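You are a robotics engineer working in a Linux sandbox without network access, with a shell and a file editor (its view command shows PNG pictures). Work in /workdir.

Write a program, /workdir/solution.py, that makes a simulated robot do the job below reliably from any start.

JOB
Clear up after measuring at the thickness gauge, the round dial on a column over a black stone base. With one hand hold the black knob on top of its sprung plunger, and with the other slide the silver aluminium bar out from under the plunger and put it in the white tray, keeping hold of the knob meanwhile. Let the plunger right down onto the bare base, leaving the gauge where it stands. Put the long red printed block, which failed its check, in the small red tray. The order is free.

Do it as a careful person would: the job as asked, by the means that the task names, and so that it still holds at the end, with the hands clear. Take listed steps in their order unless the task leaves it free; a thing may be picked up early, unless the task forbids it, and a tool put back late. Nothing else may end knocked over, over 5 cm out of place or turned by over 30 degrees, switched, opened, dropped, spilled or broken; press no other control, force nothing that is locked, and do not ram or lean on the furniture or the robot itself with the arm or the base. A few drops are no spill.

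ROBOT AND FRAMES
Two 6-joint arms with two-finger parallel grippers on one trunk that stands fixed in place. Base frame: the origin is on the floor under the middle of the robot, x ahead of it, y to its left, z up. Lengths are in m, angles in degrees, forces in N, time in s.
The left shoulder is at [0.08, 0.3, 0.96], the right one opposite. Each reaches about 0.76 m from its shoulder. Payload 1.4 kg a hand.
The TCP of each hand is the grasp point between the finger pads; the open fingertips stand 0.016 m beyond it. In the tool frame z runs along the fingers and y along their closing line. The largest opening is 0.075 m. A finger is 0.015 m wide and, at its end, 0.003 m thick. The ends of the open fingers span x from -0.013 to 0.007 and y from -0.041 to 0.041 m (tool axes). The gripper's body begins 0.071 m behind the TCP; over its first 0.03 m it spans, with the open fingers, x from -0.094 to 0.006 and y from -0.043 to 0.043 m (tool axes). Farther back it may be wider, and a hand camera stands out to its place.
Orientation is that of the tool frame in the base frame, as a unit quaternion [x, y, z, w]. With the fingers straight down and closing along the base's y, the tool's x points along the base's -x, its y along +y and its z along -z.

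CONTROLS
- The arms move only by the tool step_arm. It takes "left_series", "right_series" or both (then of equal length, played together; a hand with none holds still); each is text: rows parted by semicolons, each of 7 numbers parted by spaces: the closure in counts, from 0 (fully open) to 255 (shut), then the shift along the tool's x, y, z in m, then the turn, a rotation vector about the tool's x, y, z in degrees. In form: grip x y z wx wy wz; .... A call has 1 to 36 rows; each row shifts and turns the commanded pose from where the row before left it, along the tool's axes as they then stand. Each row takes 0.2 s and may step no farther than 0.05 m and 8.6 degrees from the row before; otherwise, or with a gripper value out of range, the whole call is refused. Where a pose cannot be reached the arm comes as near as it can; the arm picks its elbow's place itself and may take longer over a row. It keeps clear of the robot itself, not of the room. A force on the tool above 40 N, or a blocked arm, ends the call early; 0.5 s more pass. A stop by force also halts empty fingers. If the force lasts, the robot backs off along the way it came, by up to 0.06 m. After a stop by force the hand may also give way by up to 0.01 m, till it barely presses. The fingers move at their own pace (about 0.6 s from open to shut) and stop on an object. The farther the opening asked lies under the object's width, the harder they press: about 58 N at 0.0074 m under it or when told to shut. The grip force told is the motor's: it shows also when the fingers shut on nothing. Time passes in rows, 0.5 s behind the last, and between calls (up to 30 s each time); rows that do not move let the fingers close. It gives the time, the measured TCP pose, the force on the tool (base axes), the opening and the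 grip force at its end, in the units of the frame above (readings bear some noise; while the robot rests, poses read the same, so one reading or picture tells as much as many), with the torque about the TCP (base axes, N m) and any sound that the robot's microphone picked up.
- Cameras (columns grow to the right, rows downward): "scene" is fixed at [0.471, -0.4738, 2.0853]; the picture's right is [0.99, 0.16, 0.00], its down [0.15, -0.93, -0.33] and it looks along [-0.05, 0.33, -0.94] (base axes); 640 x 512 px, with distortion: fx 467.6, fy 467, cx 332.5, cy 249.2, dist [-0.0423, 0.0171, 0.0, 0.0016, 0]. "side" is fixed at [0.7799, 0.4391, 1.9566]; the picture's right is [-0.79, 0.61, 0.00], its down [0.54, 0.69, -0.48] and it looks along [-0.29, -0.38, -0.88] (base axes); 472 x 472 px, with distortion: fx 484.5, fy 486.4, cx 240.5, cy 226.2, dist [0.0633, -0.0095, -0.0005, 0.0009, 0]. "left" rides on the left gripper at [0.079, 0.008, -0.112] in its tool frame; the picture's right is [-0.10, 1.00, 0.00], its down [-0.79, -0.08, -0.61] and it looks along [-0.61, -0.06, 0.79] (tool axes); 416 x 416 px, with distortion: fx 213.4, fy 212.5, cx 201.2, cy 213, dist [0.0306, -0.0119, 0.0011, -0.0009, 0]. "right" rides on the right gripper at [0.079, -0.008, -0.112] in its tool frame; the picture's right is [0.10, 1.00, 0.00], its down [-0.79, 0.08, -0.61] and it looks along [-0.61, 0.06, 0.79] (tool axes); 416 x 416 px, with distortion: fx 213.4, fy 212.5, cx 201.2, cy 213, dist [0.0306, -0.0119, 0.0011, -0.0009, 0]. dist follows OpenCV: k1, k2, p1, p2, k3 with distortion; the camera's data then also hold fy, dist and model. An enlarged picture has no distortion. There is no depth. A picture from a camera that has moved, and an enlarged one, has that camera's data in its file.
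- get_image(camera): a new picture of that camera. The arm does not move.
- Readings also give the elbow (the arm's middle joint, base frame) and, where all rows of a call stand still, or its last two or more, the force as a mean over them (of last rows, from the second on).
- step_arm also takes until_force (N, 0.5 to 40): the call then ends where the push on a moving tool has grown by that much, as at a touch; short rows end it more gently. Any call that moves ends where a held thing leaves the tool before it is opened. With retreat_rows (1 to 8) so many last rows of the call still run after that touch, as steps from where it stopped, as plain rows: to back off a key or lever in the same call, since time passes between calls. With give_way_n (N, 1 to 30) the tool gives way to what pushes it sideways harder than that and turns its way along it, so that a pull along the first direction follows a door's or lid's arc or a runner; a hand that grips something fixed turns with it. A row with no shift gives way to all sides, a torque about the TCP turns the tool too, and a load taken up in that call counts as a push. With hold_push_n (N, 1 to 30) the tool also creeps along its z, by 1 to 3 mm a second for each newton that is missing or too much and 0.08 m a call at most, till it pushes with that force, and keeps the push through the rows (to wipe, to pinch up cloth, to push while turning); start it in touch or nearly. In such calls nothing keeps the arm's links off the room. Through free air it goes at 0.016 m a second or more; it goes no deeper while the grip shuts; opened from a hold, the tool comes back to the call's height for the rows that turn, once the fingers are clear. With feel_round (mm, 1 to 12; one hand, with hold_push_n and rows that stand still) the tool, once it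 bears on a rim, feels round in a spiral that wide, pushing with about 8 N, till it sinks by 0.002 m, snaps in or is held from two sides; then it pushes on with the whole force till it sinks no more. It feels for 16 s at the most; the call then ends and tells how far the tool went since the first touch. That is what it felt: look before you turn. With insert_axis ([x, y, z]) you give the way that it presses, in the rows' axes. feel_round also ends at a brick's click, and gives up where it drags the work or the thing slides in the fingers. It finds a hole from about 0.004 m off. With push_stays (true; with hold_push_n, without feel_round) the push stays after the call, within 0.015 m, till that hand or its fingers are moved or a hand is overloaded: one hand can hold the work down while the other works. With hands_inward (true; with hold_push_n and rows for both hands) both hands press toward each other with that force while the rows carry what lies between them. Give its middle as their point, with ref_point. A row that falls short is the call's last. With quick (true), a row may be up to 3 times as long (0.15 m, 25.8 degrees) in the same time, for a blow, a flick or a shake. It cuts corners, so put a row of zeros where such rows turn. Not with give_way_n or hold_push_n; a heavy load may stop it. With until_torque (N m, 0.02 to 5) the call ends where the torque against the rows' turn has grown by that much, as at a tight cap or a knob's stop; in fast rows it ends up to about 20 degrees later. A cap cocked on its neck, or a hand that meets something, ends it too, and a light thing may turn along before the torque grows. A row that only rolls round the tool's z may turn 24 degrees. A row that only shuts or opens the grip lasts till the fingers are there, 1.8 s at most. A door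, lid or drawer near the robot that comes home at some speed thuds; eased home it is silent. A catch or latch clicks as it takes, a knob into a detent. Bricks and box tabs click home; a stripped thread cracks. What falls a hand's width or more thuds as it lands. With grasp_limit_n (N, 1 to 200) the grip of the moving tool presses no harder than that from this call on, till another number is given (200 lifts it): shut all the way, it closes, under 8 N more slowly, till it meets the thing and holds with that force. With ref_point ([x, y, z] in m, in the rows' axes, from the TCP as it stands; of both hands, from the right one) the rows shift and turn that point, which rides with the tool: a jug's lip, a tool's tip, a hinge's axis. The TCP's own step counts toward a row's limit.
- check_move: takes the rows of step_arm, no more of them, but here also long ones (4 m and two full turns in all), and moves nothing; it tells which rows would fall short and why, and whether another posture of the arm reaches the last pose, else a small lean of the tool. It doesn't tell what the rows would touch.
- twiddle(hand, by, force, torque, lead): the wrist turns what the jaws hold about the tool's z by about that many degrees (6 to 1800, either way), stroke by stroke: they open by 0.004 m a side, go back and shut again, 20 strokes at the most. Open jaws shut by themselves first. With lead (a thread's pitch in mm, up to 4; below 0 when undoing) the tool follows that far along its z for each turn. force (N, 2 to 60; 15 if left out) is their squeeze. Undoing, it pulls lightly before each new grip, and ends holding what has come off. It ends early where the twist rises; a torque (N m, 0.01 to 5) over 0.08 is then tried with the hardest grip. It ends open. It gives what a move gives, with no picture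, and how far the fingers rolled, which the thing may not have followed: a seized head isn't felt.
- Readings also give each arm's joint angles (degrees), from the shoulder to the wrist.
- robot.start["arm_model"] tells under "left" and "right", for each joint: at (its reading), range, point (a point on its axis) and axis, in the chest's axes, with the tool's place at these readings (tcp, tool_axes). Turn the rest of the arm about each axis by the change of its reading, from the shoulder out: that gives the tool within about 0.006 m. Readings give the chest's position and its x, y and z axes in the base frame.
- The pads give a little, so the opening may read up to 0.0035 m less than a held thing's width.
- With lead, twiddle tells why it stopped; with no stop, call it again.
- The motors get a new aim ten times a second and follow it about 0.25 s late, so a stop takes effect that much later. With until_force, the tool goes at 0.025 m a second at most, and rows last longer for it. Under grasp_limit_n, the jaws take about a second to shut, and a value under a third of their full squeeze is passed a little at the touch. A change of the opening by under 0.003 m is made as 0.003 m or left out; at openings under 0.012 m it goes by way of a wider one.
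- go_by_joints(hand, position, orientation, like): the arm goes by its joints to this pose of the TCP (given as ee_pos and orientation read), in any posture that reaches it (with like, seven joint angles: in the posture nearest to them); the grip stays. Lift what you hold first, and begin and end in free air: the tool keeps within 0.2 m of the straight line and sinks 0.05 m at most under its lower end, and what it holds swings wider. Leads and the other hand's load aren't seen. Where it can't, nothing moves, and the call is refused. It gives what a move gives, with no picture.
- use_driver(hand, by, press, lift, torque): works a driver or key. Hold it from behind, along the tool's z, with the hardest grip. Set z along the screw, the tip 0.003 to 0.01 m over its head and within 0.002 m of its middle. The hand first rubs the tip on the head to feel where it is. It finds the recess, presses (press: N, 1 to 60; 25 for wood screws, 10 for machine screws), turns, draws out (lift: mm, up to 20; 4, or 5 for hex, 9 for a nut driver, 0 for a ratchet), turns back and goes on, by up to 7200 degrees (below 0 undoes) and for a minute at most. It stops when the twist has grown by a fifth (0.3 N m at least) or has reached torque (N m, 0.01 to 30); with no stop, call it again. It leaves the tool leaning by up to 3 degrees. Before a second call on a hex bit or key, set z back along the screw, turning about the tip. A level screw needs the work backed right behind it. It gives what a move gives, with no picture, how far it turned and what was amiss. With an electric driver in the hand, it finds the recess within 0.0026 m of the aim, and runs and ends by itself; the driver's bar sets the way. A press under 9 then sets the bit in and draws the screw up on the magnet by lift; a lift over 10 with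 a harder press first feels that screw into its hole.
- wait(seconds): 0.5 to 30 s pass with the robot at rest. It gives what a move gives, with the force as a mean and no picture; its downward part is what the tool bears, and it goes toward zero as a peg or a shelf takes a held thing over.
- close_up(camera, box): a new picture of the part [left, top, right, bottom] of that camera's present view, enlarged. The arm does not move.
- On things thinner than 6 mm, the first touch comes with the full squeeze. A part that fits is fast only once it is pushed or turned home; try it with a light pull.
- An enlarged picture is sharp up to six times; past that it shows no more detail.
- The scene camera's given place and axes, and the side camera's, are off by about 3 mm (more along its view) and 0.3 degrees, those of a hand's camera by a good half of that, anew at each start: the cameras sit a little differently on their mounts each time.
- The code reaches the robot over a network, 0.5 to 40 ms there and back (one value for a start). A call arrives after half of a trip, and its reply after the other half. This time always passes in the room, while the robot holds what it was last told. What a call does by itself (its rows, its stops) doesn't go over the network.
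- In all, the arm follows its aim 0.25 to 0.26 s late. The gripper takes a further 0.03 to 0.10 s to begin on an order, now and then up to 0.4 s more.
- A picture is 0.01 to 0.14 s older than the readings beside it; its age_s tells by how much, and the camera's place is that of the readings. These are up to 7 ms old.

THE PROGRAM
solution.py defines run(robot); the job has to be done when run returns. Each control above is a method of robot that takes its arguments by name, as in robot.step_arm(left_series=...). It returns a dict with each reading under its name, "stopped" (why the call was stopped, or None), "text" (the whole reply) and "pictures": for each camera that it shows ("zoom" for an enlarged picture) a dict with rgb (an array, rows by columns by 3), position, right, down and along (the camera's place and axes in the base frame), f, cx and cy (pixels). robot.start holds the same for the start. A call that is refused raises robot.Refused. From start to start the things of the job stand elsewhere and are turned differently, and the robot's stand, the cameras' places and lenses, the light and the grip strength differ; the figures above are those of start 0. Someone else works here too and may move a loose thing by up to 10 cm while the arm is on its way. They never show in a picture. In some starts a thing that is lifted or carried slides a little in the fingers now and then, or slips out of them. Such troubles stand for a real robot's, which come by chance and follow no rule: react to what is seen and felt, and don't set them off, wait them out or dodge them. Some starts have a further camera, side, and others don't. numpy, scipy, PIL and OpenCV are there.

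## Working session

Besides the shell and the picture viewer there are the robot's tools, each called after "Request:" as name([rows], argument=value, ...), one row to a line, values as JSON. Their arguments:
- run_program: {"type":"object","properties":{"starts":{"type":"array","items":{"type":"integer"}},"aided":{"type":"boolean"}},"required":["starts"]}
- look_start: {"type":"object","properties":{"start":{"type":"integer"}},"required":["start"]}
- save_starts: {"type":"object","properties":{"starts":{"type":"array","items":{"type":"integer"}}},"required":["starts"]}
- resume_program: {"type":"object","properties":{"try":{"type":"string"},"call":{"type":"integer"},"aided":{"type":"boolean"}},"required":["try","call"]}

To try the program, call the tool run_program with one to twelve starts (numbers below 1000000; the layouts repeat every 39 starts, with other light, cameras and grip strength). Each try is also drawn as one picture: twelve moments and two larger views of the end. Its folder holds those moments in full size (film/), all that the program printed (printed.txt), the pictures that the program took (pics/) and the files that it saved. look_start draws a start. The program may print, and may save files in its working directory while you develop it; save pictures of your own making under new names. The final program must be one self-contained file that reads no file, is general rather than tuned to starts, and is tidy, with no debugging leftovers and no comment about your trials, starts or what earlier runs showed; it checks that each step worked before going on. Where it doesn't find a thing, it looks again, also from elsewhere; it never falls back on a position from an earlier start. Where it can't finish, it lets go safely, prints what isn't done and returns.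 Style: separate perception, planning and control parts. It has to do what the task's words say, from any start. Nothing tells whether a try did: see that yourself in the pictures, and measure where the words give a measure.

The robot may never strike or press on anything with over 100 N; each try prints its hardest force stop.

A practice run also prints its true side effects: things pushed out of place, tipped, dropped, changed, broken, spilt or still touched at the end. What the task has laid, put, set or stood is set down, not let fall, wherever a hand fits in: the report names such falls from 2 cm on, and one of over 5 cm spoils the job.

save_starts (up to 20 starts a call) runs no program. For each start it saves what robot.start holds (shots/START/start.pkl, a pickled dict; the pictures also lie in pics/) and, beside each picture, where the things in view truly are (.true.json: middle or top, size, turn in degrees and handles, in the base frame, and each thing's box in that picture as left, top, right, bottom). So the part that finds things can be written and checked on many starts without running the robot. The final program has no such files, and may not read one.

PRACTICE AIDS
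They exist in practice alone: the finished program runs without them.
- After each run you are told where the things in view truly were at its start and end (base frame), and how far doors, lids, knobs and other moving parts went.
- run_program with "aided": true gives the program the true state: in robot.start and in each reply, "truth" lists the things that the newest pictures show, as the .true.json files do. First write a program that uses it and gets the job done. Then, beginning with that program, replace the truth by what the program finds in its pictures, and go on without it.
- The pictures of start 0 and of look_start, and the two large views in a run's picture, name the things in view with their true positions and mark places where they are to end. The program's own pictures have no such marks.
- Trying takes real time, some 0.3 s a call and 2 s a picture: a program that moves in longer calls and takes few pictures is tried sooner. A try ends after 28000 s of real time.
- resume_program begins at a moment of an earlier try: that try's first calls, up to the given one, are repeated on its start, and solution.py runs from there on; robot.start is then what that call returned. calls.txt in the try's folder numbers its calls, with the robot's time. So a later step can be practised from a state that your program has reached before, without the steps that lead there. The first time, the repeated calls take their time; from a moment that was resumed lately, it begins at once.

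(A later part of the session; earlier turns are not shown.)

```bash
cd /workdir/dev; cat src/45_plans.py
```

```text
# ======================================================================================
# Planning: where to look from, how to take hold and how to set down
# ======================================================================================

HOVER = 0.009                      # of fingers or load over what they are about to go down beside
GRIP_DEPTH = 0.013                 # of the fingertips under a thing's top
KNOB_LIFT, TRAY_LIFT = 0.012, 0.022
KNOB_REACH = 0.022                 # farthest that the knob's middle may lie beyond the TCP and still be held
HANDY, AWKWARD = 6.4, 8            # costs up to which a way of laying a thing down is planned, and kept
LET_GO, EASE_OFF = 0.005, 0.003    # how much wider than a thing the fingers open in a tray, and in a snug one
SNUG = 0.004                       # play under which a thing goes into a tray nose first
PAD_SPAN = 0.027                   # length over which a slanting finger lies against a thing
PIVOT = 0.075                      # from the pads to the point about which the bar turns when they push its end aside
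WALL_GAP = 0.028                   # opening of the fingers that go down round a wall
SKEWS = (0, -10, 10, -20, 20, -30, 30)         # by which the fingers may meet a thing and turn it
COMFORT = np.array([6, 6, 14, 6, 6, 6])        # degrees of room at which a joint costs 1

# tool: the tool's pose in the thing's frame.
Grasp = collections.namedtuple("Grasp", "tool width opening")
# entry, release: the load's poses in the tray's frame as it passes the rim and as it is let go.
# tolerance: what the hand may miss them by, along its heading and across it.
Berth = collections.namedtuple("Berth", "entry release tolerance snug")


def strain(q):
    """Cost of a posture; it grows toward the ends of the joints' ranges."""
    if joint_room(q) < 2.5:
        return np.inf
    return ((COMFORT / (q - JOINT_LOW)) ** 2 + (COMFORT.min() / (JOINT_HIGH - q)) ** 2).sum()


def strain_over(arm, T, shift):
    """The greatest strain on motors or links in a pose and in that pose shifted."""
    return max(strain(model.joints(place)) for model in (arm, Arm(arm.side)) for place in (T, shifted(T, shift)))


def crowding(gap, least=0.002):
    return (0.004 / gap) ** 2 if gap > least else np.inf


def cheapest(options, extra, floor=0.0):
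    """The best of (cost, option) pairs and its whole cost; extra(option) is the part of the
    cost that is slow to work out, and seldom under the floor."""
    best, least = None, np.inf
    for cost, option in sorted(options, key=lambda pair: pair[0]):
        if cost + floor >= least:
            break
        cost += extra(option)
        if cost < least:
            best, least = option, cost
    return best, least


def pinch(rotation, place, tips):
    """The tool with its pads over a place and its lowest fingertip at the given height."""
    lowest = (finger_points(FINGER[:2], 0, 1) @ rotation[2]).min()
    return pose(rotation, (*(place - rotation[:2] @ PAD), tips - lowest))


def viewpoint(arm, point, heading, pitch, space):
    """A posture with the fingers pointing at a point from a safe distance, about as given."""
    straight = (arm.heading_to(point) - heading + 180) % 360 - 180
    options = []
    distances = (0.08, 0.1, 0.13, 0.16, 0.2)
    for back, share, steepness in itertools.product(distances, np.linspace(0, 1, 6), (0, -10, 10, -20)):
        rotation = tool_rotation(heading + share * straight, pitch + share * (50 - pitch) + steepness)
        T = pose(rotation, point - back * rotation[:, 2])
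        options.append((strain_over(arm, T, 0.01 * Z) + 20 * back + share + abs(steepness) / 30, arm.joints(T)))
    hand = hand_spheres(OPEN)
    return cheapest(options, lambda q: crowding(space.clearance(arm, q, hand), 0.035))[0]


def gripped(thing, T, grasp):
    """A thing in the tool frame, once the fingers at T have shut on it and squared it up."""
    load = inverse(T) @ thing.pose
    across = load[:3, np.abs(load[1, :2]).argmax()]
    squaring = Rotation.align_vectors([Y], [across * np.sign(across[1])])[0].as_rotvec()
    load = swivel(PAD, 1, np.degrees(squaring)) @ load
    return thing.at(shifted(load, -apply(load @ grasp.tool, PAD)[1] * Y))


def skewed(tool, width, skew, room):
    """A grasp that meets a thing askew by some degrees, with some room beside the fingers."""
    span = width / np.cos(np.radians(skew)) + PAD_SPAN * abs(np.tan(np.radians(skew)))
    return Grasp(swivel(apply(tool, PAD), skew) @ tool, width, min(span + room, OPEN))


def holds(thing, leaning=False):
    """Tool poses and widths for pinching a lying thing from above, at its middle or toward its
    nearer end. At the farthest reach the fingers take it by the very edge. Of a leaning thing
    they may take the farther end, and less of its height."""
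    for heading, pitch in itertools.product((0, 90, 180, 270), range(30, 125, 5)):
        along, across = np.abs(thing.size[:2] @ turn(Z, heading)[:2, :2])
        offsets = [0, 0.27 * along] if along > across and (pitch < 60 or leaning) else [0]
        offsets += [-0.27 * along] if leaning else [along / 2 - 0.007] if pitch < 40 else []
        for offset, depth in itertools.product(offsets, (GRIP_DEPTH, 0.008)[:1 + leaning]) if across < OPEN else ():
            place = -offset * turn(Z, heading)[:2, 0]
            yield pinch(tool_rotation(heading, pitch), place, thing.size[2] - depth), across


def off_centre(thing, tool):
    """Cost of holding a thing away from its middle; it leaps where little of the pads is on it."""
    offset = np.abs(apply(tool, PAD)[:2])
    return 20 * offset.sum() + 5 * ((thing.size[:2] / 2 - offset).min() < 0.009)


def approach(arm, thing, tool, width, space, skews=SKEWS):
    """The best grasp that leads to a hold, and its cost. That favours a square grasp with room
    beside the fingers, a steep hand and the thing's middle."""
    options = []
    for skew in skews if width < OPEN - 0.02 else (0,):
        for room in (0.026,) if skew else (0.012, 0.026):
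            grasp = skewed(tool, width, skew, room)
            options.append((strain_over(arm, thing.pose @ grasp.tool, 0.04 * Z) + (skew / 15) ** 2
                            + 0.008 / (grasp.opening - width), grasp))

    def crowded(grasp):
        stages = [(0, grasp.opening)]
        stages += [] if thing.level else [(0.035, grasp.opening), (0, (grasp.opening + width) / 2), (0, width)]
        return crowding(min(space.clearance(arm, arm.joints(shifted(thing.pose @ grasp.tool, rise * Z)),
                                            hand_spheres(opening, 0.005, 0.004)) for rise, opening in stages))

    best, cost = cheapest(options, crowded)
    return best, cost + ((heading_and_pitch(tool)[1] - 65) / 45) ** 2 + off_centre(thing, tool)


def beds(kind, tray):
    """The ways in which a thing lies in the middle of a tray with play all round: (yaw, play)."""
    yaws = np.arange(0, 360, 3)
    plays = np.array([(tray.size[:2] / 2 - TRAY_WALL - np.abs(turn(Z, yaw)[:2, :2]) @ kind.size[:2] / 2).min()
                      for yaw in yaws])
    return [(yaw, play) for yaw, play in zip(yaws, plays) if play > 0.62 * plays.max()]


def berths(load, tray):
    """Ways to lower the load, whose pose is that in the tool frame, to the floor of a tray. A snug
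    fit is entered nose first and on a slant, so that the nose finds the wall."""
    by_ends = abs(load.pose[1, 0]) > 0.7
    for yaw, play in beds(load, tray):
        if play > SNUG:
            tilts, slant, tolerance = range(-20, 21, 5), 0, (min(play / 3, 0.003),) * 2
        elif by_ends:
            tilts, slant, tolerance = (0,), 0, (0.002, play / 3)
        else:
            tilts, slant, tolerance = (-12, 12), 1, (0.0017, 0.0013)
        for tilt in tilts:
            lying = load.at(pose(turn(Z, yaw) @ turn(Y, tilt)))
            nose = slant * np.sign(tilt) * turn(Z, yaw)[:, 0]
            centred = shifted(lying.pose, (*-lying.middle[:2], -lying.corners()[:, 2].min()))
            yield Berth(shifted(centred, tray.size[2] * Z - 0.0025 * nose),
                        shifted(centred, TRAY_FLOOR * Z + 0.007 * nose), tolerance, play <= SNUG)


def placement(arm, load, width, tray, space, near=None):
    """The best berth in which the load is let go as low as the fingers can follow, and its cost."""
    to_tool, options = inverse(load.pose), []
    for berth in berths(load, tray):
        T = tray.pose @ berth.release @ to_tool
        way_in = difference(T, tray.pose @ berth.entry @ to_tool)[0] + 2 * HOVER * Z
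        fall = load.at(berth.release).middle[2] - TRAY_FLOOR - load.size[2] / 2
        cost = (strain_over(arm, T, way_in) + fall / 0.008 + (0.0008 / min(berth.tolerance)) ** 2
                + (min(heading_and_pitch(T)[1] - 55, 0) / 30) ** 2)
        options.append((cost + (0 if near is None else apart(T, near)[1] / 15), berth))
    hand = hand_spheres(width + LET_GO, 0.003, 0.005)

    def rise(berth):
        spheres = carried(tray.pose @ berth.release @ to_tool, hand)
        return next((height for height in np.arange(0, 0.017, 0.001)
                     if space.gaps(spheres + (0, 0, height, 0)).min() > 0.0025), np.inf)

    def extra(berth):
        if space.link_gap(arm.link_spheres(arm.joints(tray.pose @ berth.release @ to_tool))) < 0.005:
            return np.inf
        height = rise(berth)
        tail = load.at(berth.release).corners()[:, 2].max() - load.size[2] + height
        return height / 0.008 + (max(tail - tray.size[2] + 0.002, 0) / 0.002 if berth.snug else 0)

    best, cost = cheapest(options, extra)
    return best and best._replace(release=shifted(best.release, rise(best) * Z)), cost


def free_spots(thing, space, origin):
    """Poses on the bench near the origin that keep a thing apart from all others."""
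    beside = apply(inverse(space.bench), origin)[1]
    for x, y in itertools.product((0.06, 0.09, 0.13), beside + np.linspace(-0.25, 0.25, 11)):
        spot = space.bench @ pose(place=(x, y, 0))
        if all(other.distance(spot[None, :3, 3])[0] > thing.size[0] / 2 + 0.02 for other in space.things):
            yield from (spot @ pose(turn(Z, yaw)) for yaw in range(0, 360, 15))


def stopover(arm, load, tray, space, origin):
    """The tool's pose for setting its load down on the bench, near the origin, and its cost. If
    there is a tray, the load has to lie so that it can be taken anew in a way that serves for that."""
    suited = [(tool, width) for tool, width in (holds(load) if tray else ())
              if placement(arm, load.at(inverse(tool)), width, tray, space)[1] < HANDY]
    if tray and not suited:
        return None, np.inf
    hand = hand_spheres(OPEN, padding=0.004)
    leanings = {tilt: load.at(pose()).tipped(Y, tilt).pose @ inverse(load.pose) for tilt in (0, -8, 8, -16, 16)}
    options = [(strain_over(arm, spot @ tool, 0.03 * Z) + 4 * np.linalg.norm(spot[:2, 3] - origin[:2]) + abs(tilt) / 4,
                (spot, spot @ tool)) for spot in free_spots(load, space, origin) for tilt, tool in leanings.items()]

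    def extra(option):
        spot, T = option
        if space.clearance(arm, arm.joints(T), hand) < 0.003:
            return np.inf
        return min((approach(arm, load.at(spot), *hold, space, (0,))[1] for hold in suited), default=0)

    best, cost = cheapest(options, extra, 2.5)
    return best and best[1], cost


def grasps(arm, thing, space):
    """All ways of taking a lying thing: their cost, the grasp, and the thing in the tool frame."""
    for tool, width in holds(thing, not thing.level):
        grasp, cost = approach(arm, thing, tool, width, space)
        if grasp:
            yield cost, grasp, thing.at(inverse(tool))


def choose_grasp(arm, thing, tray, space, near=None):
    """The best grasp that also serves to lay the thing in the tray; failing that, the best one
    that serves for a stopover; or None."""
    options = [(cost + (0 if near is None else apart(thing.pose @ grasp.tool, near)[1] / 15), (grasp, load))
               for cost, grasp, load in grasps(arm, thing, space)]

    def direct(option):
        cost = placement(arm, option[1], option[0].width, tray, space)[1]
        return cost if cost < HANDY else np.inf

    best, least = cheapest(options, direct)
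    for cost, (grasp, load) in sorted(options, key=lambda pair: pair[0])[:3]:
        if least > cost + AWKWARD and stopover(arm, load, tray, space, thing.middle)[1] < np.inf:
            return grasp
    return best and best[0]


def knob_pose(arm, plunger, rotation):
    """The pose of the tool, turned as given, for holding the knob, and its cost. It stays as far
    short of the knob as the arm needs for working the plunger."""
    knob = apply(plunger.pose, KNOB_HEIGHT * Z)
    options = [(short / 0.004 + (short / 0.008) ** 4, pose(rotation, knob - rotation @ (PAD / 2 + short * Z)))
               for short in np.arange(0, 0.028, 0.001)]
    return cheapest(options, lambda T: max(strain_over(arm, T, KNOB_LIFT * Z), strain_over(arm, T, -BAR.size[2] * Z)))


def knob_grasp(arm, plunger, space):
    """The best pose of the tool for holding the knob, and its cost. At the farthest reach the
    hand points upward and takes the knob with the fingertips."""
    options, hand = [], hand_spheres(OPEN)
    for swing, pitch in [*itertools.product((0, -15, 15, -30, 30), (15, 5, 25, -5)), (0, -21)]:
        T, cost = knob_pose(arm, plunger, tool_rotation(arm.heading_to(plunger.middle) + swing, pitch))
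        options.append((cost + abs(swing) / 60 + abs(pitch - 15) / 60, T))
    return cheapest(options, lambda T: crowding(space.clearance(arm, arm.joints(T), hand) / 4))


def last_rest(bar, gauge, way):
    """The shift that draws the bar this way as far as the gauge's base still bears it, or None
    if it is about there."""
    bounds = gauge.size[:2] / 2 - 0.012
    wanted = apply(inverse(gauge.pose), bar.middle + 0.1 * way)
    shift = apply(gauge.pose, (*np.clip(wanted[:2], -bounds, bounds), wanted[2])) - bar.middle
    return shift if np.linalg.norm(shift) > 0.012 else None


def swept(arm, bar, T):
    """The tool's pose and the bar, once open fingers that meet its end askew have swung aside and
    turned it into line with them."""
    along = bar.pose[:3, 0] * np.sign(bar.pose[:3, 0] @ T[:3, 2])
    pivot, aside = apply(T, PAD) + PIVOT * along, PIVOT * along @ T[:3, 1]
    if abs(aside) < 0.01:
        return T, bar
    T = swivel(arm.root, np.degrees(aside / np.linalg.norm(pivot - arm.root))) @ T
    return T, bar.at(swivel(pivot, -np.degrees(np.arcsin(along @ T[:3, 1]))) @ bar.pose)


def end_grasp(arm, bar, gauge, space):
    """A grasp of the bar from its nearer end, and its cost. Where the arm cannot line up with the
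    bar, it is askew. The grasp that is kept for the tray is as far in as there is room for."""
    end = np.sign((arm.root - bar.middle) @ bar.pose[:3, 0])
    heading = 90 + 90 * end
    swing = np.clip((arm.heading_to(bar.middle) - yaw_of(bar.pose) - heading + 180) % 360 - 180, -42, 42)
    care = 1.0 if (bar.middle - gauge.middle) @ bar.pose[:3, 0] * end > 0.025 else 0.3
    options = []
    for pitch, inset, share in itertools.product(range(8, 52, 2), np.arange(0.012, 0.05, 0.004), (0, 0.4, 0.7, 0.85, 1)):
        tool = pinch(tool_rotation(heading, pitch), np.array([end * (bar.size[0] / 2 - inset), 0]), 0.005)
        grasp = skewed(tool, bar.size[1], share * swing, 0.02)
        T = bar.pose @ grasp.tool
        poise = 25 * (0.05 - inset) + min((pitch - 39) ** 2 / 64, abs(pitch - 39) / 8)
        options.append((strain_over(arm, T, 0.05 * np.cross(Z, T[:3, 1])) + 8 * share + care * poise, grasp))

    def extra(grasp):
        T, hand = bar.pose @ grasp.tool, hand_spheres(grasp.opening, 0.005)
        beside = (hand[:, 3] == 0) & (apply(grasp.tool, hand[:, :3])[:, 2] < bar.size[2])
        gaps = [space.gaps(carried(backed(place, way), hand[~beside])).min()
                for place in (T, swept(arm, bar, T)[0]) for way in (0, 0.03, 0.06)]
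        return 4 * crowding(min(gaps)) + crowding(space.clearance(arm, arm.joints(T), hand)) / 10

    return cheapest(options, extra)


def extraction(arm, bar, gauge, space):
    """The cost of taking the bar off the gauge, its last grasp, and the bar in the tool frame."""
    total = 0.0
    for _ in range(2):
        grasp, cost = end_grasp(arm, bar, gauge, space)
        if grasp is None:
            return np.inf, None, None
        T, bar = swept(arm, bar, bar.pose @ grasp.tool)
        load, total = gripped(bar, T, grasp), total + cost
        shift = last_rest(load.at(T @ load.pose), gauge, np.cross(Z, T[:3, 1]))
        if shift is None:
            break
        bar = load.at(shifted(T, shift) @ load.pose)
    return total, grasp, load


# ======================================================================================
# Planning: bringing a tray within reach
# ======================================================================================

def in_place(T, home):
    """Whether a tray has gone so little from its place that it may be left there."""
    distance, angle = apart(T, home)
    return distance < 0.042 and angle < 25


def tray_gaps(tray, space):
    """How far a tray is from the bench's front edge, and from each other thing."""
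    points = apply(tray.pose, along_outline(*tray.size[:2] / 2, 0.005, 0.01, 0.01)[:, :3])
    return np.min([apply(inverse(space.bench), points)[:, 0], *(thing.distance(points) for thing in space.things)], axis=1)


def slides_freely(tray, goal, space):
    """Whether a tray stays on the bench and apart from other things on its way to the goal."""
    space = Space([thing for thing in space.things if not is_over(thing, tray)], space.bench)
    least = np.minimum(tray_gaps(tray, space), 0.01) - 0.001
    return all((tray_gaps(tray.at(between(tray.pose, goal, share)), space) > least).all() for share in np.linspace(0, 1, 9))


def needs_lifting(tray, goal, space):
    """Whether a tray has far to go, and something is in its way."""
    return apart(tray.pose, goal)[0] > 0.17 and not slides_freely(tray, goal, space)


def wall_holds(tray, firm):
    """Tool poses for pinching a wall of a tray from above, some way in from its nearer end, with
    their costs. A firm hold is a deep one."""
    bites = [(0.036, 0.012)] + ([] if firm else [(0.024, 0.007), (0.028, 0.007)])
    for heading, side in itertools.product((0, 90, 180, 270), (-1, 1)):
        rotation = turn(Z, heading)[:2, :2]
        along, across = np.abs(tray.size[:2] @ rotation) / 2
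        for pitch, (inset, depth) in itertools.product((27, 30, *range(33, 90, 6)), bites):
            place = rotation @ (inset - along, side * (across - TRAY_WALL / 2))
            tool = pinch(tool_rotation(heading, pitch), place, tray.size[2] - depth)
            yield 0.014 / depth + ((pitch - 65) / 45) ** 2, tool


def wall_grasp(arm, tray, goal, space):
    """The best grasp of a wall for moving a tray to the goal, and its cost."""
    options, hand, crowded = [], hand_spheres(WALL_GAP, 0.003, 0.003), space.including(tray)
    for cost, tool in wall_holds(tray, needs_lifting(tray, goal, space)):
        cost += strain_over(arm, goal @ tool, 0.03 * Z)
        for skew in (0, -15, 15, -30, 30) if cost < np.inf else ():
            first = swivel(apply(tool, PAD), skew) @ tool
            options.append((cost + strain_over(arm, tray.pose @ first, 0.03 * Z) + (skew / 25) ** 2, (first, tool)))

    def extra(option):
        first, last = arm.joints(tray.pose @ option[0]), arm.joints(goal @ option[1])
        return crowding(crowded.clearance(arm, first, hand)) + crowding(space.clearance(arm, last, hand))

    best, cost = cheapest(options, extra)
    return best and Grasp(best[0], TRAY_WALL, WALL_GAP), cost


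def near_places(arm, tray, home, space):
    """Poses near its home to which a tray can be slid toward an arm, with their costs."""
    for distance, bearing, spin in itertools.product((0.02, 0.035, 0.08, 0.11, 0.14), (0, -25, 25), range(-44, 45, 11)):
        way = -turn(Z, arm.heading_to(home[:3, 3]) + bearing)[:, 0]
        T = shifted(swivel(home[:3, 3], spin) @ home, distance * way)
        if slides_freely(tray, T, space):
            yield 3 * distance + abs(spin) / 200 + 3 * (not in_place(T, home)), T


def home_places(arm, tray, home, space):
    """The home of a tray and poses that are well within its place, with their costs."""
    yield 0, home
    for cost, T in near_places(arm, tray.at(home), home, space):
        if in_place(between(home, T, 2), home):
            yield 2 + cost, T


def far_places(arm, tray, home, space):
    """Free poses on the bench, all round an arm, to which a tray can be carried, with their costs."""
    inward = -turn(Z, arm.heading_to(home[:3, 3]))[:, 0]
    for swing, distance in itertools.product(range(-60, 61, 5), np.arange(0.1, 0.31, 0.04)):
        moved = tray.at(swivel(arm.root, swing) @ shifted(home, distance * inward))
        depth = apply(inverse(space.bench), moved.corners())[:, 0].max()
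        if tray_gaps(moved, space).min() > 0.03 and depth < WORK_STRIP - 0.02:
            yield 3 * apart(moved.pose, home)[0], moved.pose


def serving(places, arm, tray, home, loads, space):
    """Adds to the cost of each place for a tray that of laying one of the loads, as grasps() gives
    them, in it there. A tray that its load fills has to stay in place: it could not be moved back."""
    snug = beds(loads[0][2], tray)[0][1] < SNUG
    for cost, T in places(arm, tray, home, space):
        if in_place(T, home) or not snug:
            there = space.including(tray.at(T))
            laying = [(taking, placement(arm, load, grasp.width, tray.at(T), there)[1]) for taking, grasp, load in loads]
            yield cost + min((sum(pair) for pair in laying if pair[1] < HANDY), default=np.inf), T
```

```bash
cd /workdir/dev; cat src/50_control.py src/40_paths.py; sed -n 1,40p src/10_geometry.py; cat hooks.py
```

```text
# ======================================================================================
# Control: moving the arms and working the fingers
# ======================================================================================

ROWS_PER_CALL = 36
TRAVEL, CARRY, SLOW = 0.04, 0.025, 0.01                        # paces, in m a row
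CREEP = 0.006                                                  # m between two readings
FRICTION_LAG = np.array([0.1, 0.55, 0.25, 0.2, 0.15, 0.15])    # degrees that a joint trails by
MOST_SAG = 3.0                                                 # degrees; bounds the push when blocked
FINE_STEPS = np.array([0.5, 0.2, 0.4, 0.6, 0.6, 0.6])          # the shoulder sticks: spare it
OFFSET_PACE = 0.8                                              # degrees a row; see Hand.paced
READING_WEIGHTS = np.diag([1 / 0.0001] * 3 + [1 / 0.07] * 3)


class Setback(Exception):
    """A step did not work out."""


class OutOfReach(Setback):
    """A thing cannot be got into its tray where that stands."""


def strictness(T, along, across, up, angle=1.5):
    """Weights for missing a pose, from what may be missed along the hand's heading, along its
    closing line and upward (m), and in angle (degrees)."""
    axes = np.array([np.cross(T[:3, 1], Z) / along, T[:3, 1] / across, Z / up])
    return np.block([[axes, np.zeros((3, 3))], [np.zeros((3, 3)), np.eye(3) / angle]])


class Hand:
    """One arm with its gripper. Poses are true ones, as far as the calibration knows them."""

    def __init__(self, rig, side):
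        self.rig, self.side = rig, side
        self.nominal = Arm(side)
        self.read()
        self.first_pose = self.read_pose
        self.calibration = Calibration(side, self.joints)
        self.closure, self.load = 0, None                      # load: a thing, in the tool frame
        self.restart()

    def read(self):
        readings = self.rig.readings
        rotation = Rotation.from_quat(readings[self.side + "_orientation"]).as_matrix()
        self.read_pose = pose(rotation, readings[self.side + "_ee_pos"])
        rounded = np.delete(readings[self.side + "_joint angles"], 2)
        self.joints = self.nominal.nudged(rounded, self.read_pose, READING_WEIGHTS, np.full(6, 0.1))
        self.opening = readings[self.side + "_grip_width"]

    def restart(self):
        """Takes the place where the arm stands for the one that it was told."""
        self.aim, self.order, self.sag, self.way = self.read_pose, self.joints, np.zeros(6), np.zeros(6)

    @property
    def arm(self):
        return self.calibration.arm

    @property
    def pose(self):
        return self.arm.tool(self.joints)

    @property
    def held(self):
        return self.load.at(self.pose @ self.load.pose)

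    def shape(self):
        """Spheres round the hand and its load, in the tool frame."""
        spheres = hand_spheres(self.opening)
        return np.vstack([spheres, as_spheres(self.load.edges(Z, 0.008)[0])]) if self.load else spheres

    def spheres(self):
        return self.arm.spheres(self.joints, self.shape())

    def send(self, aims, **options):
        rows = []
        for aim in aims:
            step, self.aim = inverse(self.aim) @ aim, aim
            spin = np.degrees(Rotation.from_matrix(step[:3, :3]).as_rotvec())
            rows.append("%d %.5f %.5f %.5f %.3f %.3f %.3f" % (self.closure, *step[:3, 3], *spin))
        for first in range(0, len(rows), ROWS_PER_CALL):
            series = {self.side + "_series": ";".join(rows[first:first + ROWS_PER_CALL])}
            stopped = self.rig.step(**series, **options)
            if stopped:
                self.restart()
                raise Setback(f"the {self.side} arm was stopped: {stopped}")

    def paced(self, postures):
        """Puts in further postures where the offsets between links and motors change quickly, as
        they do near a stretched elbow: they follow slowly, and till then the tool is astray."""
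        postures = [self.joints, *postures]
        changes = np.abs(np.diff([self.arm.link_angles(q) - q for q in postures], axis=0)).max(1)
        return np.vstack([np.linspace(a, b, int(change / OFFSET_PACE) + 2)[1:]
                          for a, b, change in zip(postures, postures[1:], changes)])

    def follow(self, postures):
        """Goes through postures. Each joint is told to go farther than it is meant to, by its
        friction and by what it has been seen to sag."""
        orders, last = [], self.joints
        for q in self.paced(postures):
            turning = np.abs(q - last) > 0.1
            self.way, last = np.where(turning, np.sign(q - last), self.way), np.where(turning, q, last)
            orders.append(np.clip(q + self.sag + FRICTION_LAG * self.way, JOINT_LOW, JOINT_HIGH))
        orders, self.order = [(self.order + orders[0]) / 2] + orders, orders[-1]
        self.send([self.nominal.tool(order) for order in orders])
        seen = self.order - self.joints - FRICTION_LAG * self.way
        self.sag = np.clip(self.sag + 0.7 * (seen - self.sag), -MOST_SAG, MOST_SAG)

    def move(self, path, pace):
        if path is None:
            raise Setback(f"the {self.side} arm has no free way")
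        self.follow(eased(self.arm, path, pace))

    def glide(self, goal, pace=SLOW):
        self.move(straight_path(self.arm, self.joints, goal), pace)

    def miss(self, goal, weights):
        return np.abs(weights @ np.concatenate(difference(self.pose, goal))).max()

    def settle(self, goal, weights, tries=8):
        """Corrects the pose in small steps until it is within the weights of the goal."""
        for _ in range(tries):
            if self.miss(goal, weights) <= 1:
                break
            self.follow([self.arm.nudged(self.joints, goal, weights, FINE_STEPS)])

    def creep(self, goal, weights, tries=4):
        """Goes straight to a goal in short steps, each of which makes up for the last one's miss."""
        distance, angle = apart(self.pose, goal)
        path = straight_path(self.arm, self.joints, goal, round(max(distance / CREEP, angle / 3, 1)))
        if path is None:
            raise Setback(f"the {self.side} arm does not reach that far")
        for last, q in zip(path, path[1:]):
            self.follow([self.arm.nudged(self.joints + q - last, self.arm.tool(q), weights, FINE_STEPS)])
        self.settle(goal, weights, tries)

    def relax(self, sag):
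        """Stops pushing on what blocks the arm, given the sag that it had while it was free."""
        self.sag = sag
        self.follow([self.joints])

    def open(self, opening=OPEN):
        self.closure, self.load = int(round(255 * (1 - min(opening / OPEN, 1)))), None
        self.send([self.aim] * 2)

    def shut(self, force):
        self.closure = 255
        self.send([self.aim] * 3, grasp_limit_n=force)

    def grips(self, width, slack=0.004):
        return self.closure == 255 and -0.005 < self.opening - width < slack


class Rig:
    """The robot with its latest readings."""

    def __init__(self, robot):
        self.robot, self.readings = robot, robot.start
        self.hands = {side: Hand(self, side) for side in ("left", "right")}

    def other(self, hand):
        return self.hands["left" if hand.side == "right" else "right"]

    def note(self, readings):
        self.readings = readings
        for hand in self.hands.values():
            hand.read()

    def wait(self, seconds):
        self.note(self.robot.wait(seconds=seconds))

    def step(self, **arguments):
        """Calls step_arm; gives why it was stopped, if it was."""
        try:
            self.note(self.robot.step_arm(**arguments))
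        except self.robot.Refused as refusal:
            return str(refusal)
        return self.readings["stopped"]


# ======================================================================================
# Planning: free space and paths
# ======================================================================================

REST = np.array([0, -15, 110, 55, 90, 0.0])
LINK_MARGIN = 0.012                # by which the links, which no camera watches, may be nearer to a thing than thought
# In the frame of the bench's front edge: the bench, and the room behind the strip that is worked
# on, which is left to small parts and to machines.
WORK_STRIP = 0.29
FURNITURE = Thing("furniture", None, (3, 3, 0), [Box((0, 1), (-1.2, 1.2), (-BENCH, 0))])
BACK_OF_BENCH = Thing("back of the bench", None, (3, 3, 0), [
    Box((WORK_STRIP, 1), (-1.2, 1.2), (0, 0.045)), Box((0.4, 1), (-1.2, 1.2), (0, 0.5))])


class Space:
    """What an arm has to keep clear of: the bench, things, and the other arm. The pose of the
    bench's front edge may still be unknown."""

    def __init__(self, things, bench, other=None):
        self.things, self.bench = things, bench
        self.fixed = [] if bench is None else [FURNITURE.at(bench), BACK_OF_BENCH.at(bench)]
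        self.other = None if other is None else other[other[:, 3] > 0]

    def including(self, thing):
        return Space(self.things + [thing], self.bench, self.other)

    def gaps(self, spheres, margin=0.0):
        """How far each sphere is from anything; from the things on the bench, less a margin."""
        centres, radii = spheres[:, :3], spheres[:, 3]
        gaps = np.min([thing.distance(centres) for thing in self.fixed] or [centres[:, 2] - BENCH], axis=0)
        for thing in self.things:
            near = np.linalg.norm(centres - thing.middle, axis=1) < np.linalg.norm(thing.size) / 2 + 0.1
            if near.any():
                gaps[near] = np.minimum(gaps[near], thing.distance(centres[near]) - margin)
        if self.other is not None:
            spans = np.linalg.norm(centres[:, None] - self.other[:, :3], axis=2) - self.other[:, 3]
            gaps = np.minimum(gaps, spans.min(1))
        return gaps - radii

    def link_gap(self, links):
        return self.gaps(links[3:], LINK_MARGIN).min()

    def clearance(self, arm, q, hand):
        """The least distance of the arm from anything, its own upper links included."""
        own, links = np.split(arm.spheres(q, hand), [len(hand)])
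        spans = np.linalg.norm(own[:, None, :3] - links[:11, :3], axis=2) - links[:11, 3] - own[:, 3:]
        return min(self.gaps(own).min(), self.link_gap(links), spans.min() + 0.03)


def at_rest(swing):
    """The arm drawn back, with its first joint at this angle."""
    return REST + (swing, 0, 0, 0, 0, 0)


def passable(arm, ends, hand, space, margin):
    """A test for the postures on a way: they keep the margin, or less where they are near an
    end that itself lies closer to things."""
    gaps = [(arm.tool(q), space.clearance(arm, q, hand)) for q in ends]

    def allowed(q):
        if joint_room(q) < min(1.5, *map(joint_room, ends)):
            return False
        T = arm.tool(q)
        least = min(margin, *(0.7 * gap - 0.001 + 0.12 * apart(T, end)[0] for end, gap in gaps))
        return space.clearance(arm, q, hand) >= least

    return allowed


def find_path(arm, start, goal, hand, space, margin):
    """Corner points of a free path in joint space, or None."""
    allowed = passable(arm, (start, goal), hand, space, margin)

    def free(a, b):
        count = int(np.abs((b - a) * (1, 1, 1, 0.6, 0.5, 0.3)).max() / 1.5) + 2
        shares = np.linspace(0, 1, count + 1)[1:-1]
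        return all(allowed(a + (b - a) * share) for share in shares[np.argsort(np.abs(shares - 0.5))])

    def length(*corners):
        return sum(np.linalg.norm((b - a) * (1, 1, 1, 0.5, 0.4, 0.25)) for a, b in zip(corners, corners[1:]))

    if free(start, goal):
        return [start, goal]
    random = np.random.default_rng(0)
    vias = [REST]
    for _ in range(400):
        share = np.clip(random.uniform(-0.3, 1.3), 0, 1)
        scatter = random.standard_normal(6) * (15, 20, 20, 20, 15, 15) * random.random()
        vias.append(np.clip(start + (goal - start) * share + scatter, JOINT_LOW + 4, JOINT_HIGH - 4))
    first, last = [], []
    for via in sorted(filter(allowed, vias), key=lambda via: length(start, via, goal))[:120]:
        onward, back = free(via, goal), free(start, via)
        if onward and back:
            return [start, via, goal]
        first += [via] * back
        last += [via] * onward
    for a, b in sorted(itertools.product(first, last), key=lambda pair: length(start, *pair, goal))[:80]:
        if free(a, b):
            return [start, a, b, goal]
    return None


def any_path(arm, start, goal, hand, space):
    """A free path, if need be a narrow one or one on which the arm is first drawn back; or None."""
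    for stops in ((start, goal), (start, at_rest(start[0]), at_rest(goal[0]), goal)):
        legs = [find_path(arm, a, b, hand, space, 0.03) or find_path(arm, a, b, hand, space, 0.012)
                for a, b in zip(stops, stops[1:])]
        if all(legs):
            return [start] + [q for leg in legs for q in leg[1:]]
    return None


def low_path(arm, start, goal, hand, space, margin=0.012):
    """A path on which the TCP goes straight, arching no higher than it has to, or None."""
    allowed = passable(arm, (start, goal), hand, space, margin)
    a, b = arm.tool(start)[:3, 3], arm.tool(goal)[:3, 3]
    shares = np.linspace(0, 1, int(np.abs(goal - start).max() / 2) + 8)[1:-1]
    for arch in (0, 0.01, 0.02, 0.035, 0.06):
        path = [arm.joints(pose(arm.tool(start + (goal - start) * share)[:3, :3],
                                a + (b - a) * share + arch * np.sin(np.pi * share) ** 0.6 * Z)) for share in shares]
        if all(map(allowed, path)):
            return [start, *path, goal]
    return None


def level_path(arm, start, goal, hand, space):
    """A path on which the tool keeps its slant: aside, in toward the shoulder, round, and likewise
    out again; or None."""
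    allowed = passable(arm, (start, goal), hand, space, 0.025)

    def leg(q, other, reach):
        for swing in np.sign(q[0] - other[0]) * np.arange(0, 21, 4):
            aside = q + (swing, -2, 0, 2, 0, 0)
            T = arm.tool(aside)
            out = (T[:3, 3] - arm.root) * (1, 1, 0)
            inward = straight_path(arm, aside, shifted(T, min(reach / np.linalg.norm(out) - 1, 0) * out + 0.03 * Z), 24)
            path = inward and [*np.linspace(q, aside, 12, endpoint=False), *inward]
            if path and all(map(allowed, path)):
                return path
        return None

    for reach in np.arange(0.42, 0.2, -0.02):
        first, last = leg(start, goal, reach), leg(goal, start, reach)
        if first and last and all(map(allowed, np.linspace(first[-1], last[-1], 40))):
            return first + last[::-1]
    return None


def straight_path(arm, start, goal, steps=8):
    """A path on which the tool goes straight to a pose, or None."""
    first = arm.tool(start)
    path = [arm.joints(between(first, goal, share)) for share in np.linspace(0, 1, steps + 1)[1:]]
    return [start, *path] if min(map(joint_room, path)) > min(0, joint_room(start) - 1) else None


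def way_out(arm, start, hand, space):
    """A short path that leads from among the things, upward if nothing is in the way."""
    T = arm.tool(start)
    back = np.cross(Z, T[:3, 1])

    def room(path):
        return sum(min(space.clearance(arm, q, hand), 0.015) for q in path)

    shifts = (0.035 * Z, 0.035 * Z + 0.012 * back, -0.05 * T[:3, 2], 0.05 * back + 0.005 * Z)
    paths = [straight_path(arm, start, shifted(T, shift)) for shift in shifts]
    swings = ((0, -4, 0, 0, 0, 0), (-5, -1, 0, 0, 0, 0), (5, -1, 0, 0, 0, 0), (0, -11, 17, -6, 0, 0))
    paths += [list(np.linspace(start, start + swing, 9)) for swing in swings]
    return max(filter(None, paths), key=room)


def eased(arm, path, pace):
    """Postures along a path, at most pace (m) apart at the tool, starting and ending softly."""
    fine = np.vstack([np.linspace(a, b, int(np.abs(b - a).max() / 3) + 1, endpoint=False)
                      for a, b in zip(path, path[1:])] + [path[-1]])
    poses = [arm.tool(q) for q in fine]
    spans = np.array(list(itertools.starmap(apart, zip(poses, poses[1:])))) / (pace, 170 * pace)
    spans = np.maximum(spans.max(1), np.abs(np.diff(fine, axis=0)).max(1) / (250 * pace))
    effort = np.concatenate([[0], np.cumsum(spans + 1e-6)])
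    for count in itertools.count(1):
        speed = np.minimum(np.minimum(np.arange(count) + 1, count - np.arange(count)) / 3, 1)
        if speed.sum() >= effort[-1]:
            marks = np.cumsum(speed) / speed.sum() * effort[-1]
            return np.array([np.interp(marks, effort, angles) for angles in fine.T]).T


"""Clears up at the thickness gauge: the red block goes into the red tray; then one hand holds the
plunger's knob while the other slides the bar out and lays it in the white tray, and the plunger is
let down onto the base.

Geometry    poses, the shapes of the things and the arms' kinematics.
Perception  fits those shapes to the edges in pictures. The fixed cameras find the things; a hand's
            camera measures where the hand truly is beside them, and how its load sits.
Planning    free paths, grasps, ways into a tray, and where to slide a tray that is too far off.
Control     moves the soft arms in short corrected steps, and checks each skill as it goes.

Lengths are in m and angles in degrees; a pose is a 4 x 4 matrix, in the base frame unless said otherwise.
"""

import collections
import contextlib
import copy
import itertools

import cv2
import numpy as np
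from scipy.spatial.transform import Rotation

# ======================================================================================
# Geometry: poses, solids and the shapes of the things
# ======================================================================================

BENCH = 0.86                       # height of the bench top
X, Y, Z = np.eye(3)


def turn(axis, degrees):
    """Rotation matrix about a unit axis."""
    return cv2.Rodrigues(np.radians(degrees) * np.asarray(axis, float))[0]


def pose(rotation=np.eye(3), place=(0, 0, 0)):
    T = np.eye(4)
    T[:3, :3], T[:3, 3] = rotation, place
    return T



# ---------------- dev hooks
import pickle,time,traceback
np.set_printoptions(precision=4,suppress=True,linewidth=200)
_L={'follow':[],'fits':[],'pic':None,'n':0,'rig':None,'truth':None}
_F=open('log.txt','w');_print=print
def print(*a,**k):
    k.pop('file',None);_print(*a,file=_F,**k);_F.flush()
def _wrap(cls,name,after=None,before=None):
    old=getattr(cls,name)
    def new(self,*a,**k):
        if before: before(self,*a,**k)
        r=old(self,*a,**k)
        if after: after(self,r,*a,**k)
        return r
    setattr(cls,name,new)
def _t(): return '%6.1f'%_L['rig'].readings['t']
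def _nm(a): return ','.join(getattr(x,'name',getattr(x,'side','')) for x in a if hasattr(x,'name') or hasattr(x,'side'))
class _Px:
    def __init__(s,r): s._r=r
    def __getattr__(s,n): return getattr(s._r,n)
    def close_up(s,**k):
        r=s._r.close_up(**k);t=r.get('truth')
        if isinstance(t,dict): t=t.get('things',t)
        _L['truth']=t;_L['cam']=k['camera'];return r
def _rig(self,r,robot): _L['rig']=self;self.robot=_Px(robot)
_wrap(Rig,'__init__',_rig)
def _step(self,r,**k):
    ex=[f'{a}: {b}' for a,b in self.readings.items() if a=='stopped' and b or 'reach' in a or 'sound' in a or 'hear' in a]
    if r or ex: print(_t(),'  !!',r,ex)
_wrap(Rig,'step',_step)
def _fol(self,r,post):
    _L['follow'].append((self.side,_L['rig'].readings['t'],np.array(post),self.joints,self.way,self.sag.copy(),self.order,self.closure,_L['rig'].readings[self.side+'_contact_force']))
_wrap(Hand,'follow',_fol)
def _set0(self,*a,**k): _L['n']=len(_L['follow']);_L['m']=difference(self.pose,a[0])[0]
def _set(self,r,goal,w,*a,**k):
    if len(_L['follow'])>_L['n']: print(_t(),'   settle',self.side[0],len(_L['follow'])-_L['n'],np.round(1000*_L['m'],1),'->',np.round(1000*difference(self.pose,goal)[0],1),'%.1f'%self.miss(goal,w))
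_wrap(Hand,'settle',_set,_set0)
def _cr0(self,goal,*a,**k): _L['c']=(len(_L['follow']),self.pose[:3,3],goal)
def _cr(self,r,goal,*a,**k):
    n,p,g=_L['c'];d=g[:3,3]-p;d/=np.linalg.norm(d)+1e-9;P=np.array([self.arm.tool(f[3])[:3,3]-p for f in _L['follow'][n:]]);off=P-np.outer(P@d,d)
    print(_t(),'   creep',self.side[0],len(P),'len %.0f'%(1000*np.linalg.norm(g[:3,3]-p)),'off',np.round(1000*np.linalg.norm(off,axis=1),1),'F',_L['rig'].readings[self.side+'_contact_force'])
_wrap(Hand,'creep',_cr,_cr0)
def _grip(self,r,*a): print(_t(),'   grip',self.side[0],a,'%.1f'%(1000*self.opening),_L['rig'].readings[self.side+'_grip_force'])
_wrap(Hand,'shut',_grip)
def _op(self,r,*a): print(_t(),'   open',self.side[0],['%.1f'%(1e3*x) for x in a],'%.1f'%(1000*self.opening),_L['rig'].readings[self.side+'_grip_force'])
_wrap(Hand,'open',_op)
def _sol(self,r,*a):
    if _L.get('mute'): return
    p=self.picture;_L['last']=r
    uv=r.linearised(r.amounts,4)[0]
    im=p.rgb[:,:,::-1].copy();im[p.covered>0]=(im[p.covered>0]*0.8+np.array([50,20,0])).astype(np.uint8)
    for u,v in uv: cv2.circle(im,(int(u*16),int(v*16)),10,(0,255,0),-1,cv2.LINE_AA,4)
    for h in _L['rig'].hands.values():
        if h.load and _L['cam']==h.side:
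            for u,v in Fit(p,[h.held],[],r.things).linearised(np.zeros(0),4)[0]: cv2.circle(im,(int(u*16),int(v*16)),10,(0,200,255),-1,cv2.LINE_AA,4)
    k=len(_L['fits']);cv2.putText(im,f'{k} {_t()} {r.things[0].name} {r.support[0]:.2f}',(4,16),0,0.55,(255,0,255),2)
    cv2.imwrite(f'fit{k:03d}.jpg',im)
    _L['fits'].append(dict(t=_L['rig'].readings['t'],rgb=cv2.imencode('.png',p.rgb)[1],cov=cv2.imencode('.png',p.covered)[1],eye=p.eye,axes=p.axes,f=p.f,centre=p.centre,start=[(t.name,t.pose) for t in self.start],end=[(t.name,t.pose) for t in r.things],fr=[(g.members,g.pivot,g.twists) for g in self.freedoms],bl=[(t.name,t.pose) for t in self.blockers],support=r.support,seen=r.seen,truth=_L['truth'],cam=_L['cam'],hands={n:(h.pose,h.read_pose,h.joints,h.opening) for n,h in _L['rig'].hands.items()}))
_wrap(Fit,'solved',_sol)
_lik=likeliest
def likeliest(*a):
    _L['mute']=True;r=_lik(*a);_L['mute']=False;_L.setdefault('lik',[]).append(r);return r
_fi=fit_resting
def fit_resting(*a):
    _L['fi']=_fi(*a);return _L['fi']
def _ml0(self,hand,p): _L['h0']=hand.held;_L['lik']=[]
def _ml(self,r,hand,p):
    a,b=_L['h0'],hand.held;T=hand.pose;ax=np.array([np.cross(T[:3,1],Z),T[:3,1],Z])
    print(_t(),'   load',' '.join('%.2f/%d'%(F.support[0],F.seen[0]) for F in _L['lik']),np.round(1000*ax@(b.middle-a.middle),1),'%.1f'%apart(a.pose,b.pose)[1])
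_wrap(Eyes,'measure_load',_ml,_ml0)
def _li(self,r,hand,kind,tray,*a):
    F=_L['fi']
    if F is None: return print(_t(),'  round none')
    _sol(F,F);print(_t(),f'  round#{len(_L["fits"])-1}',tray,r,'%.2f/%d'%(F.support[0],F.seen[0]),np.round(F.things[0].middle,3),'tilt %.0f'%np.degrees(np.arccos(min(F.things[0].pose[2,2],1))))
_wrap(Eyes,'look_round',_li)
def _lk0(self,hand,*a,**k): _L['p0']=hand.pose
def _lk(self,r,hand,*kinds,**k):
    F=_L['last'];sh,sp=difference(_L['p0'],hand.pose)
    print(_t(),f'  look#{len(_L["fits"])-1}',hand.side[0],_nm(kinds),len(r),np.round(F.support,2),F.seen,'corr',np.round(sh*1000,1),np.round(sp,1),'own',np.round(F.amounts[:-6],1))
_wrap(Eyes,'look',_lk,_lk0)
def _ex(self,r,cam,g): print(_t(),f'  examine#{len(_L["fits"])-1}',cam,g.name,'%.2f'%r[1],np.round(r[0][0].middle,3),'%.0f'%yaw_of(r[0][0].pose),np.round(_L['last'].support,2))
_wrap(Eyes,'examine',_ex)
def _mm(self,r,hand): print(_t(),'  mount',hand.side,'%.2f'%_L['last'].score,None if hand.calibration.mount is None else np.round(1000*hand.calibration.mount[:3,3],1))
_wrap(Eyes,'measure_mount',_mm)
for _n in [n for n in vars(Worker) if not n.startswith('_') and n not in('space','travel','look','check_load','run','fallen','check_knob','plunger_rest','withdraw','choose_end')]:
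    _wrap(Worker,_n,None,(lambda n:lambda self,*a,**k:print(_t(),n,self.hand.side[0],_nm(a)))(_n))
_rp=Job.report
def _rep(self,what,sb):
    if sb: _print('NOT DONE',what,sb)
    return _rp(self,what,sb)
Job.report=_rep
def _wf(name,show):
    old=globals()[name]
    def new(*a,**k):
        r=old(*a,**k)
        if r is not None and (type(r) is not tuple or r[0] is not None): print(_t(),'   plan',name,show(r))
        return r
    globals()[name]=new
_g=lambda g:'w%.0f o%.0f hp%s x%.0f'%(g.width*1e3,g.opening*1e3,np.round(heading_and_pitch(g.tool)),1e3*apply(g.tool,PAD)[0])
_wf('choose_grasp',_g);_wf('end_grasp',lambda r:_g(r[0])+' c%.1f'%r[1])
_si=Setback.__init__
def _sb(self,*a): print(_t(),'SETBACK',*a);_print(_t(),str(a[0])[:90]);Exception.__init__(self,*a)
Setback.__init__=_sb
_run=run
def run(robot):
    t=time.time()
    try: _run(robot)
    except Exception as e: traceback.print_exc(file=_F);_print('CRASH',repr(e))
    finally:
        pickle.dump({k:_L[k] for k in('follow','fits')},open('log.pkl','wb'));print('real %.0f s, cpu %.0f'%(time.time()-t,time.process_time()))
```

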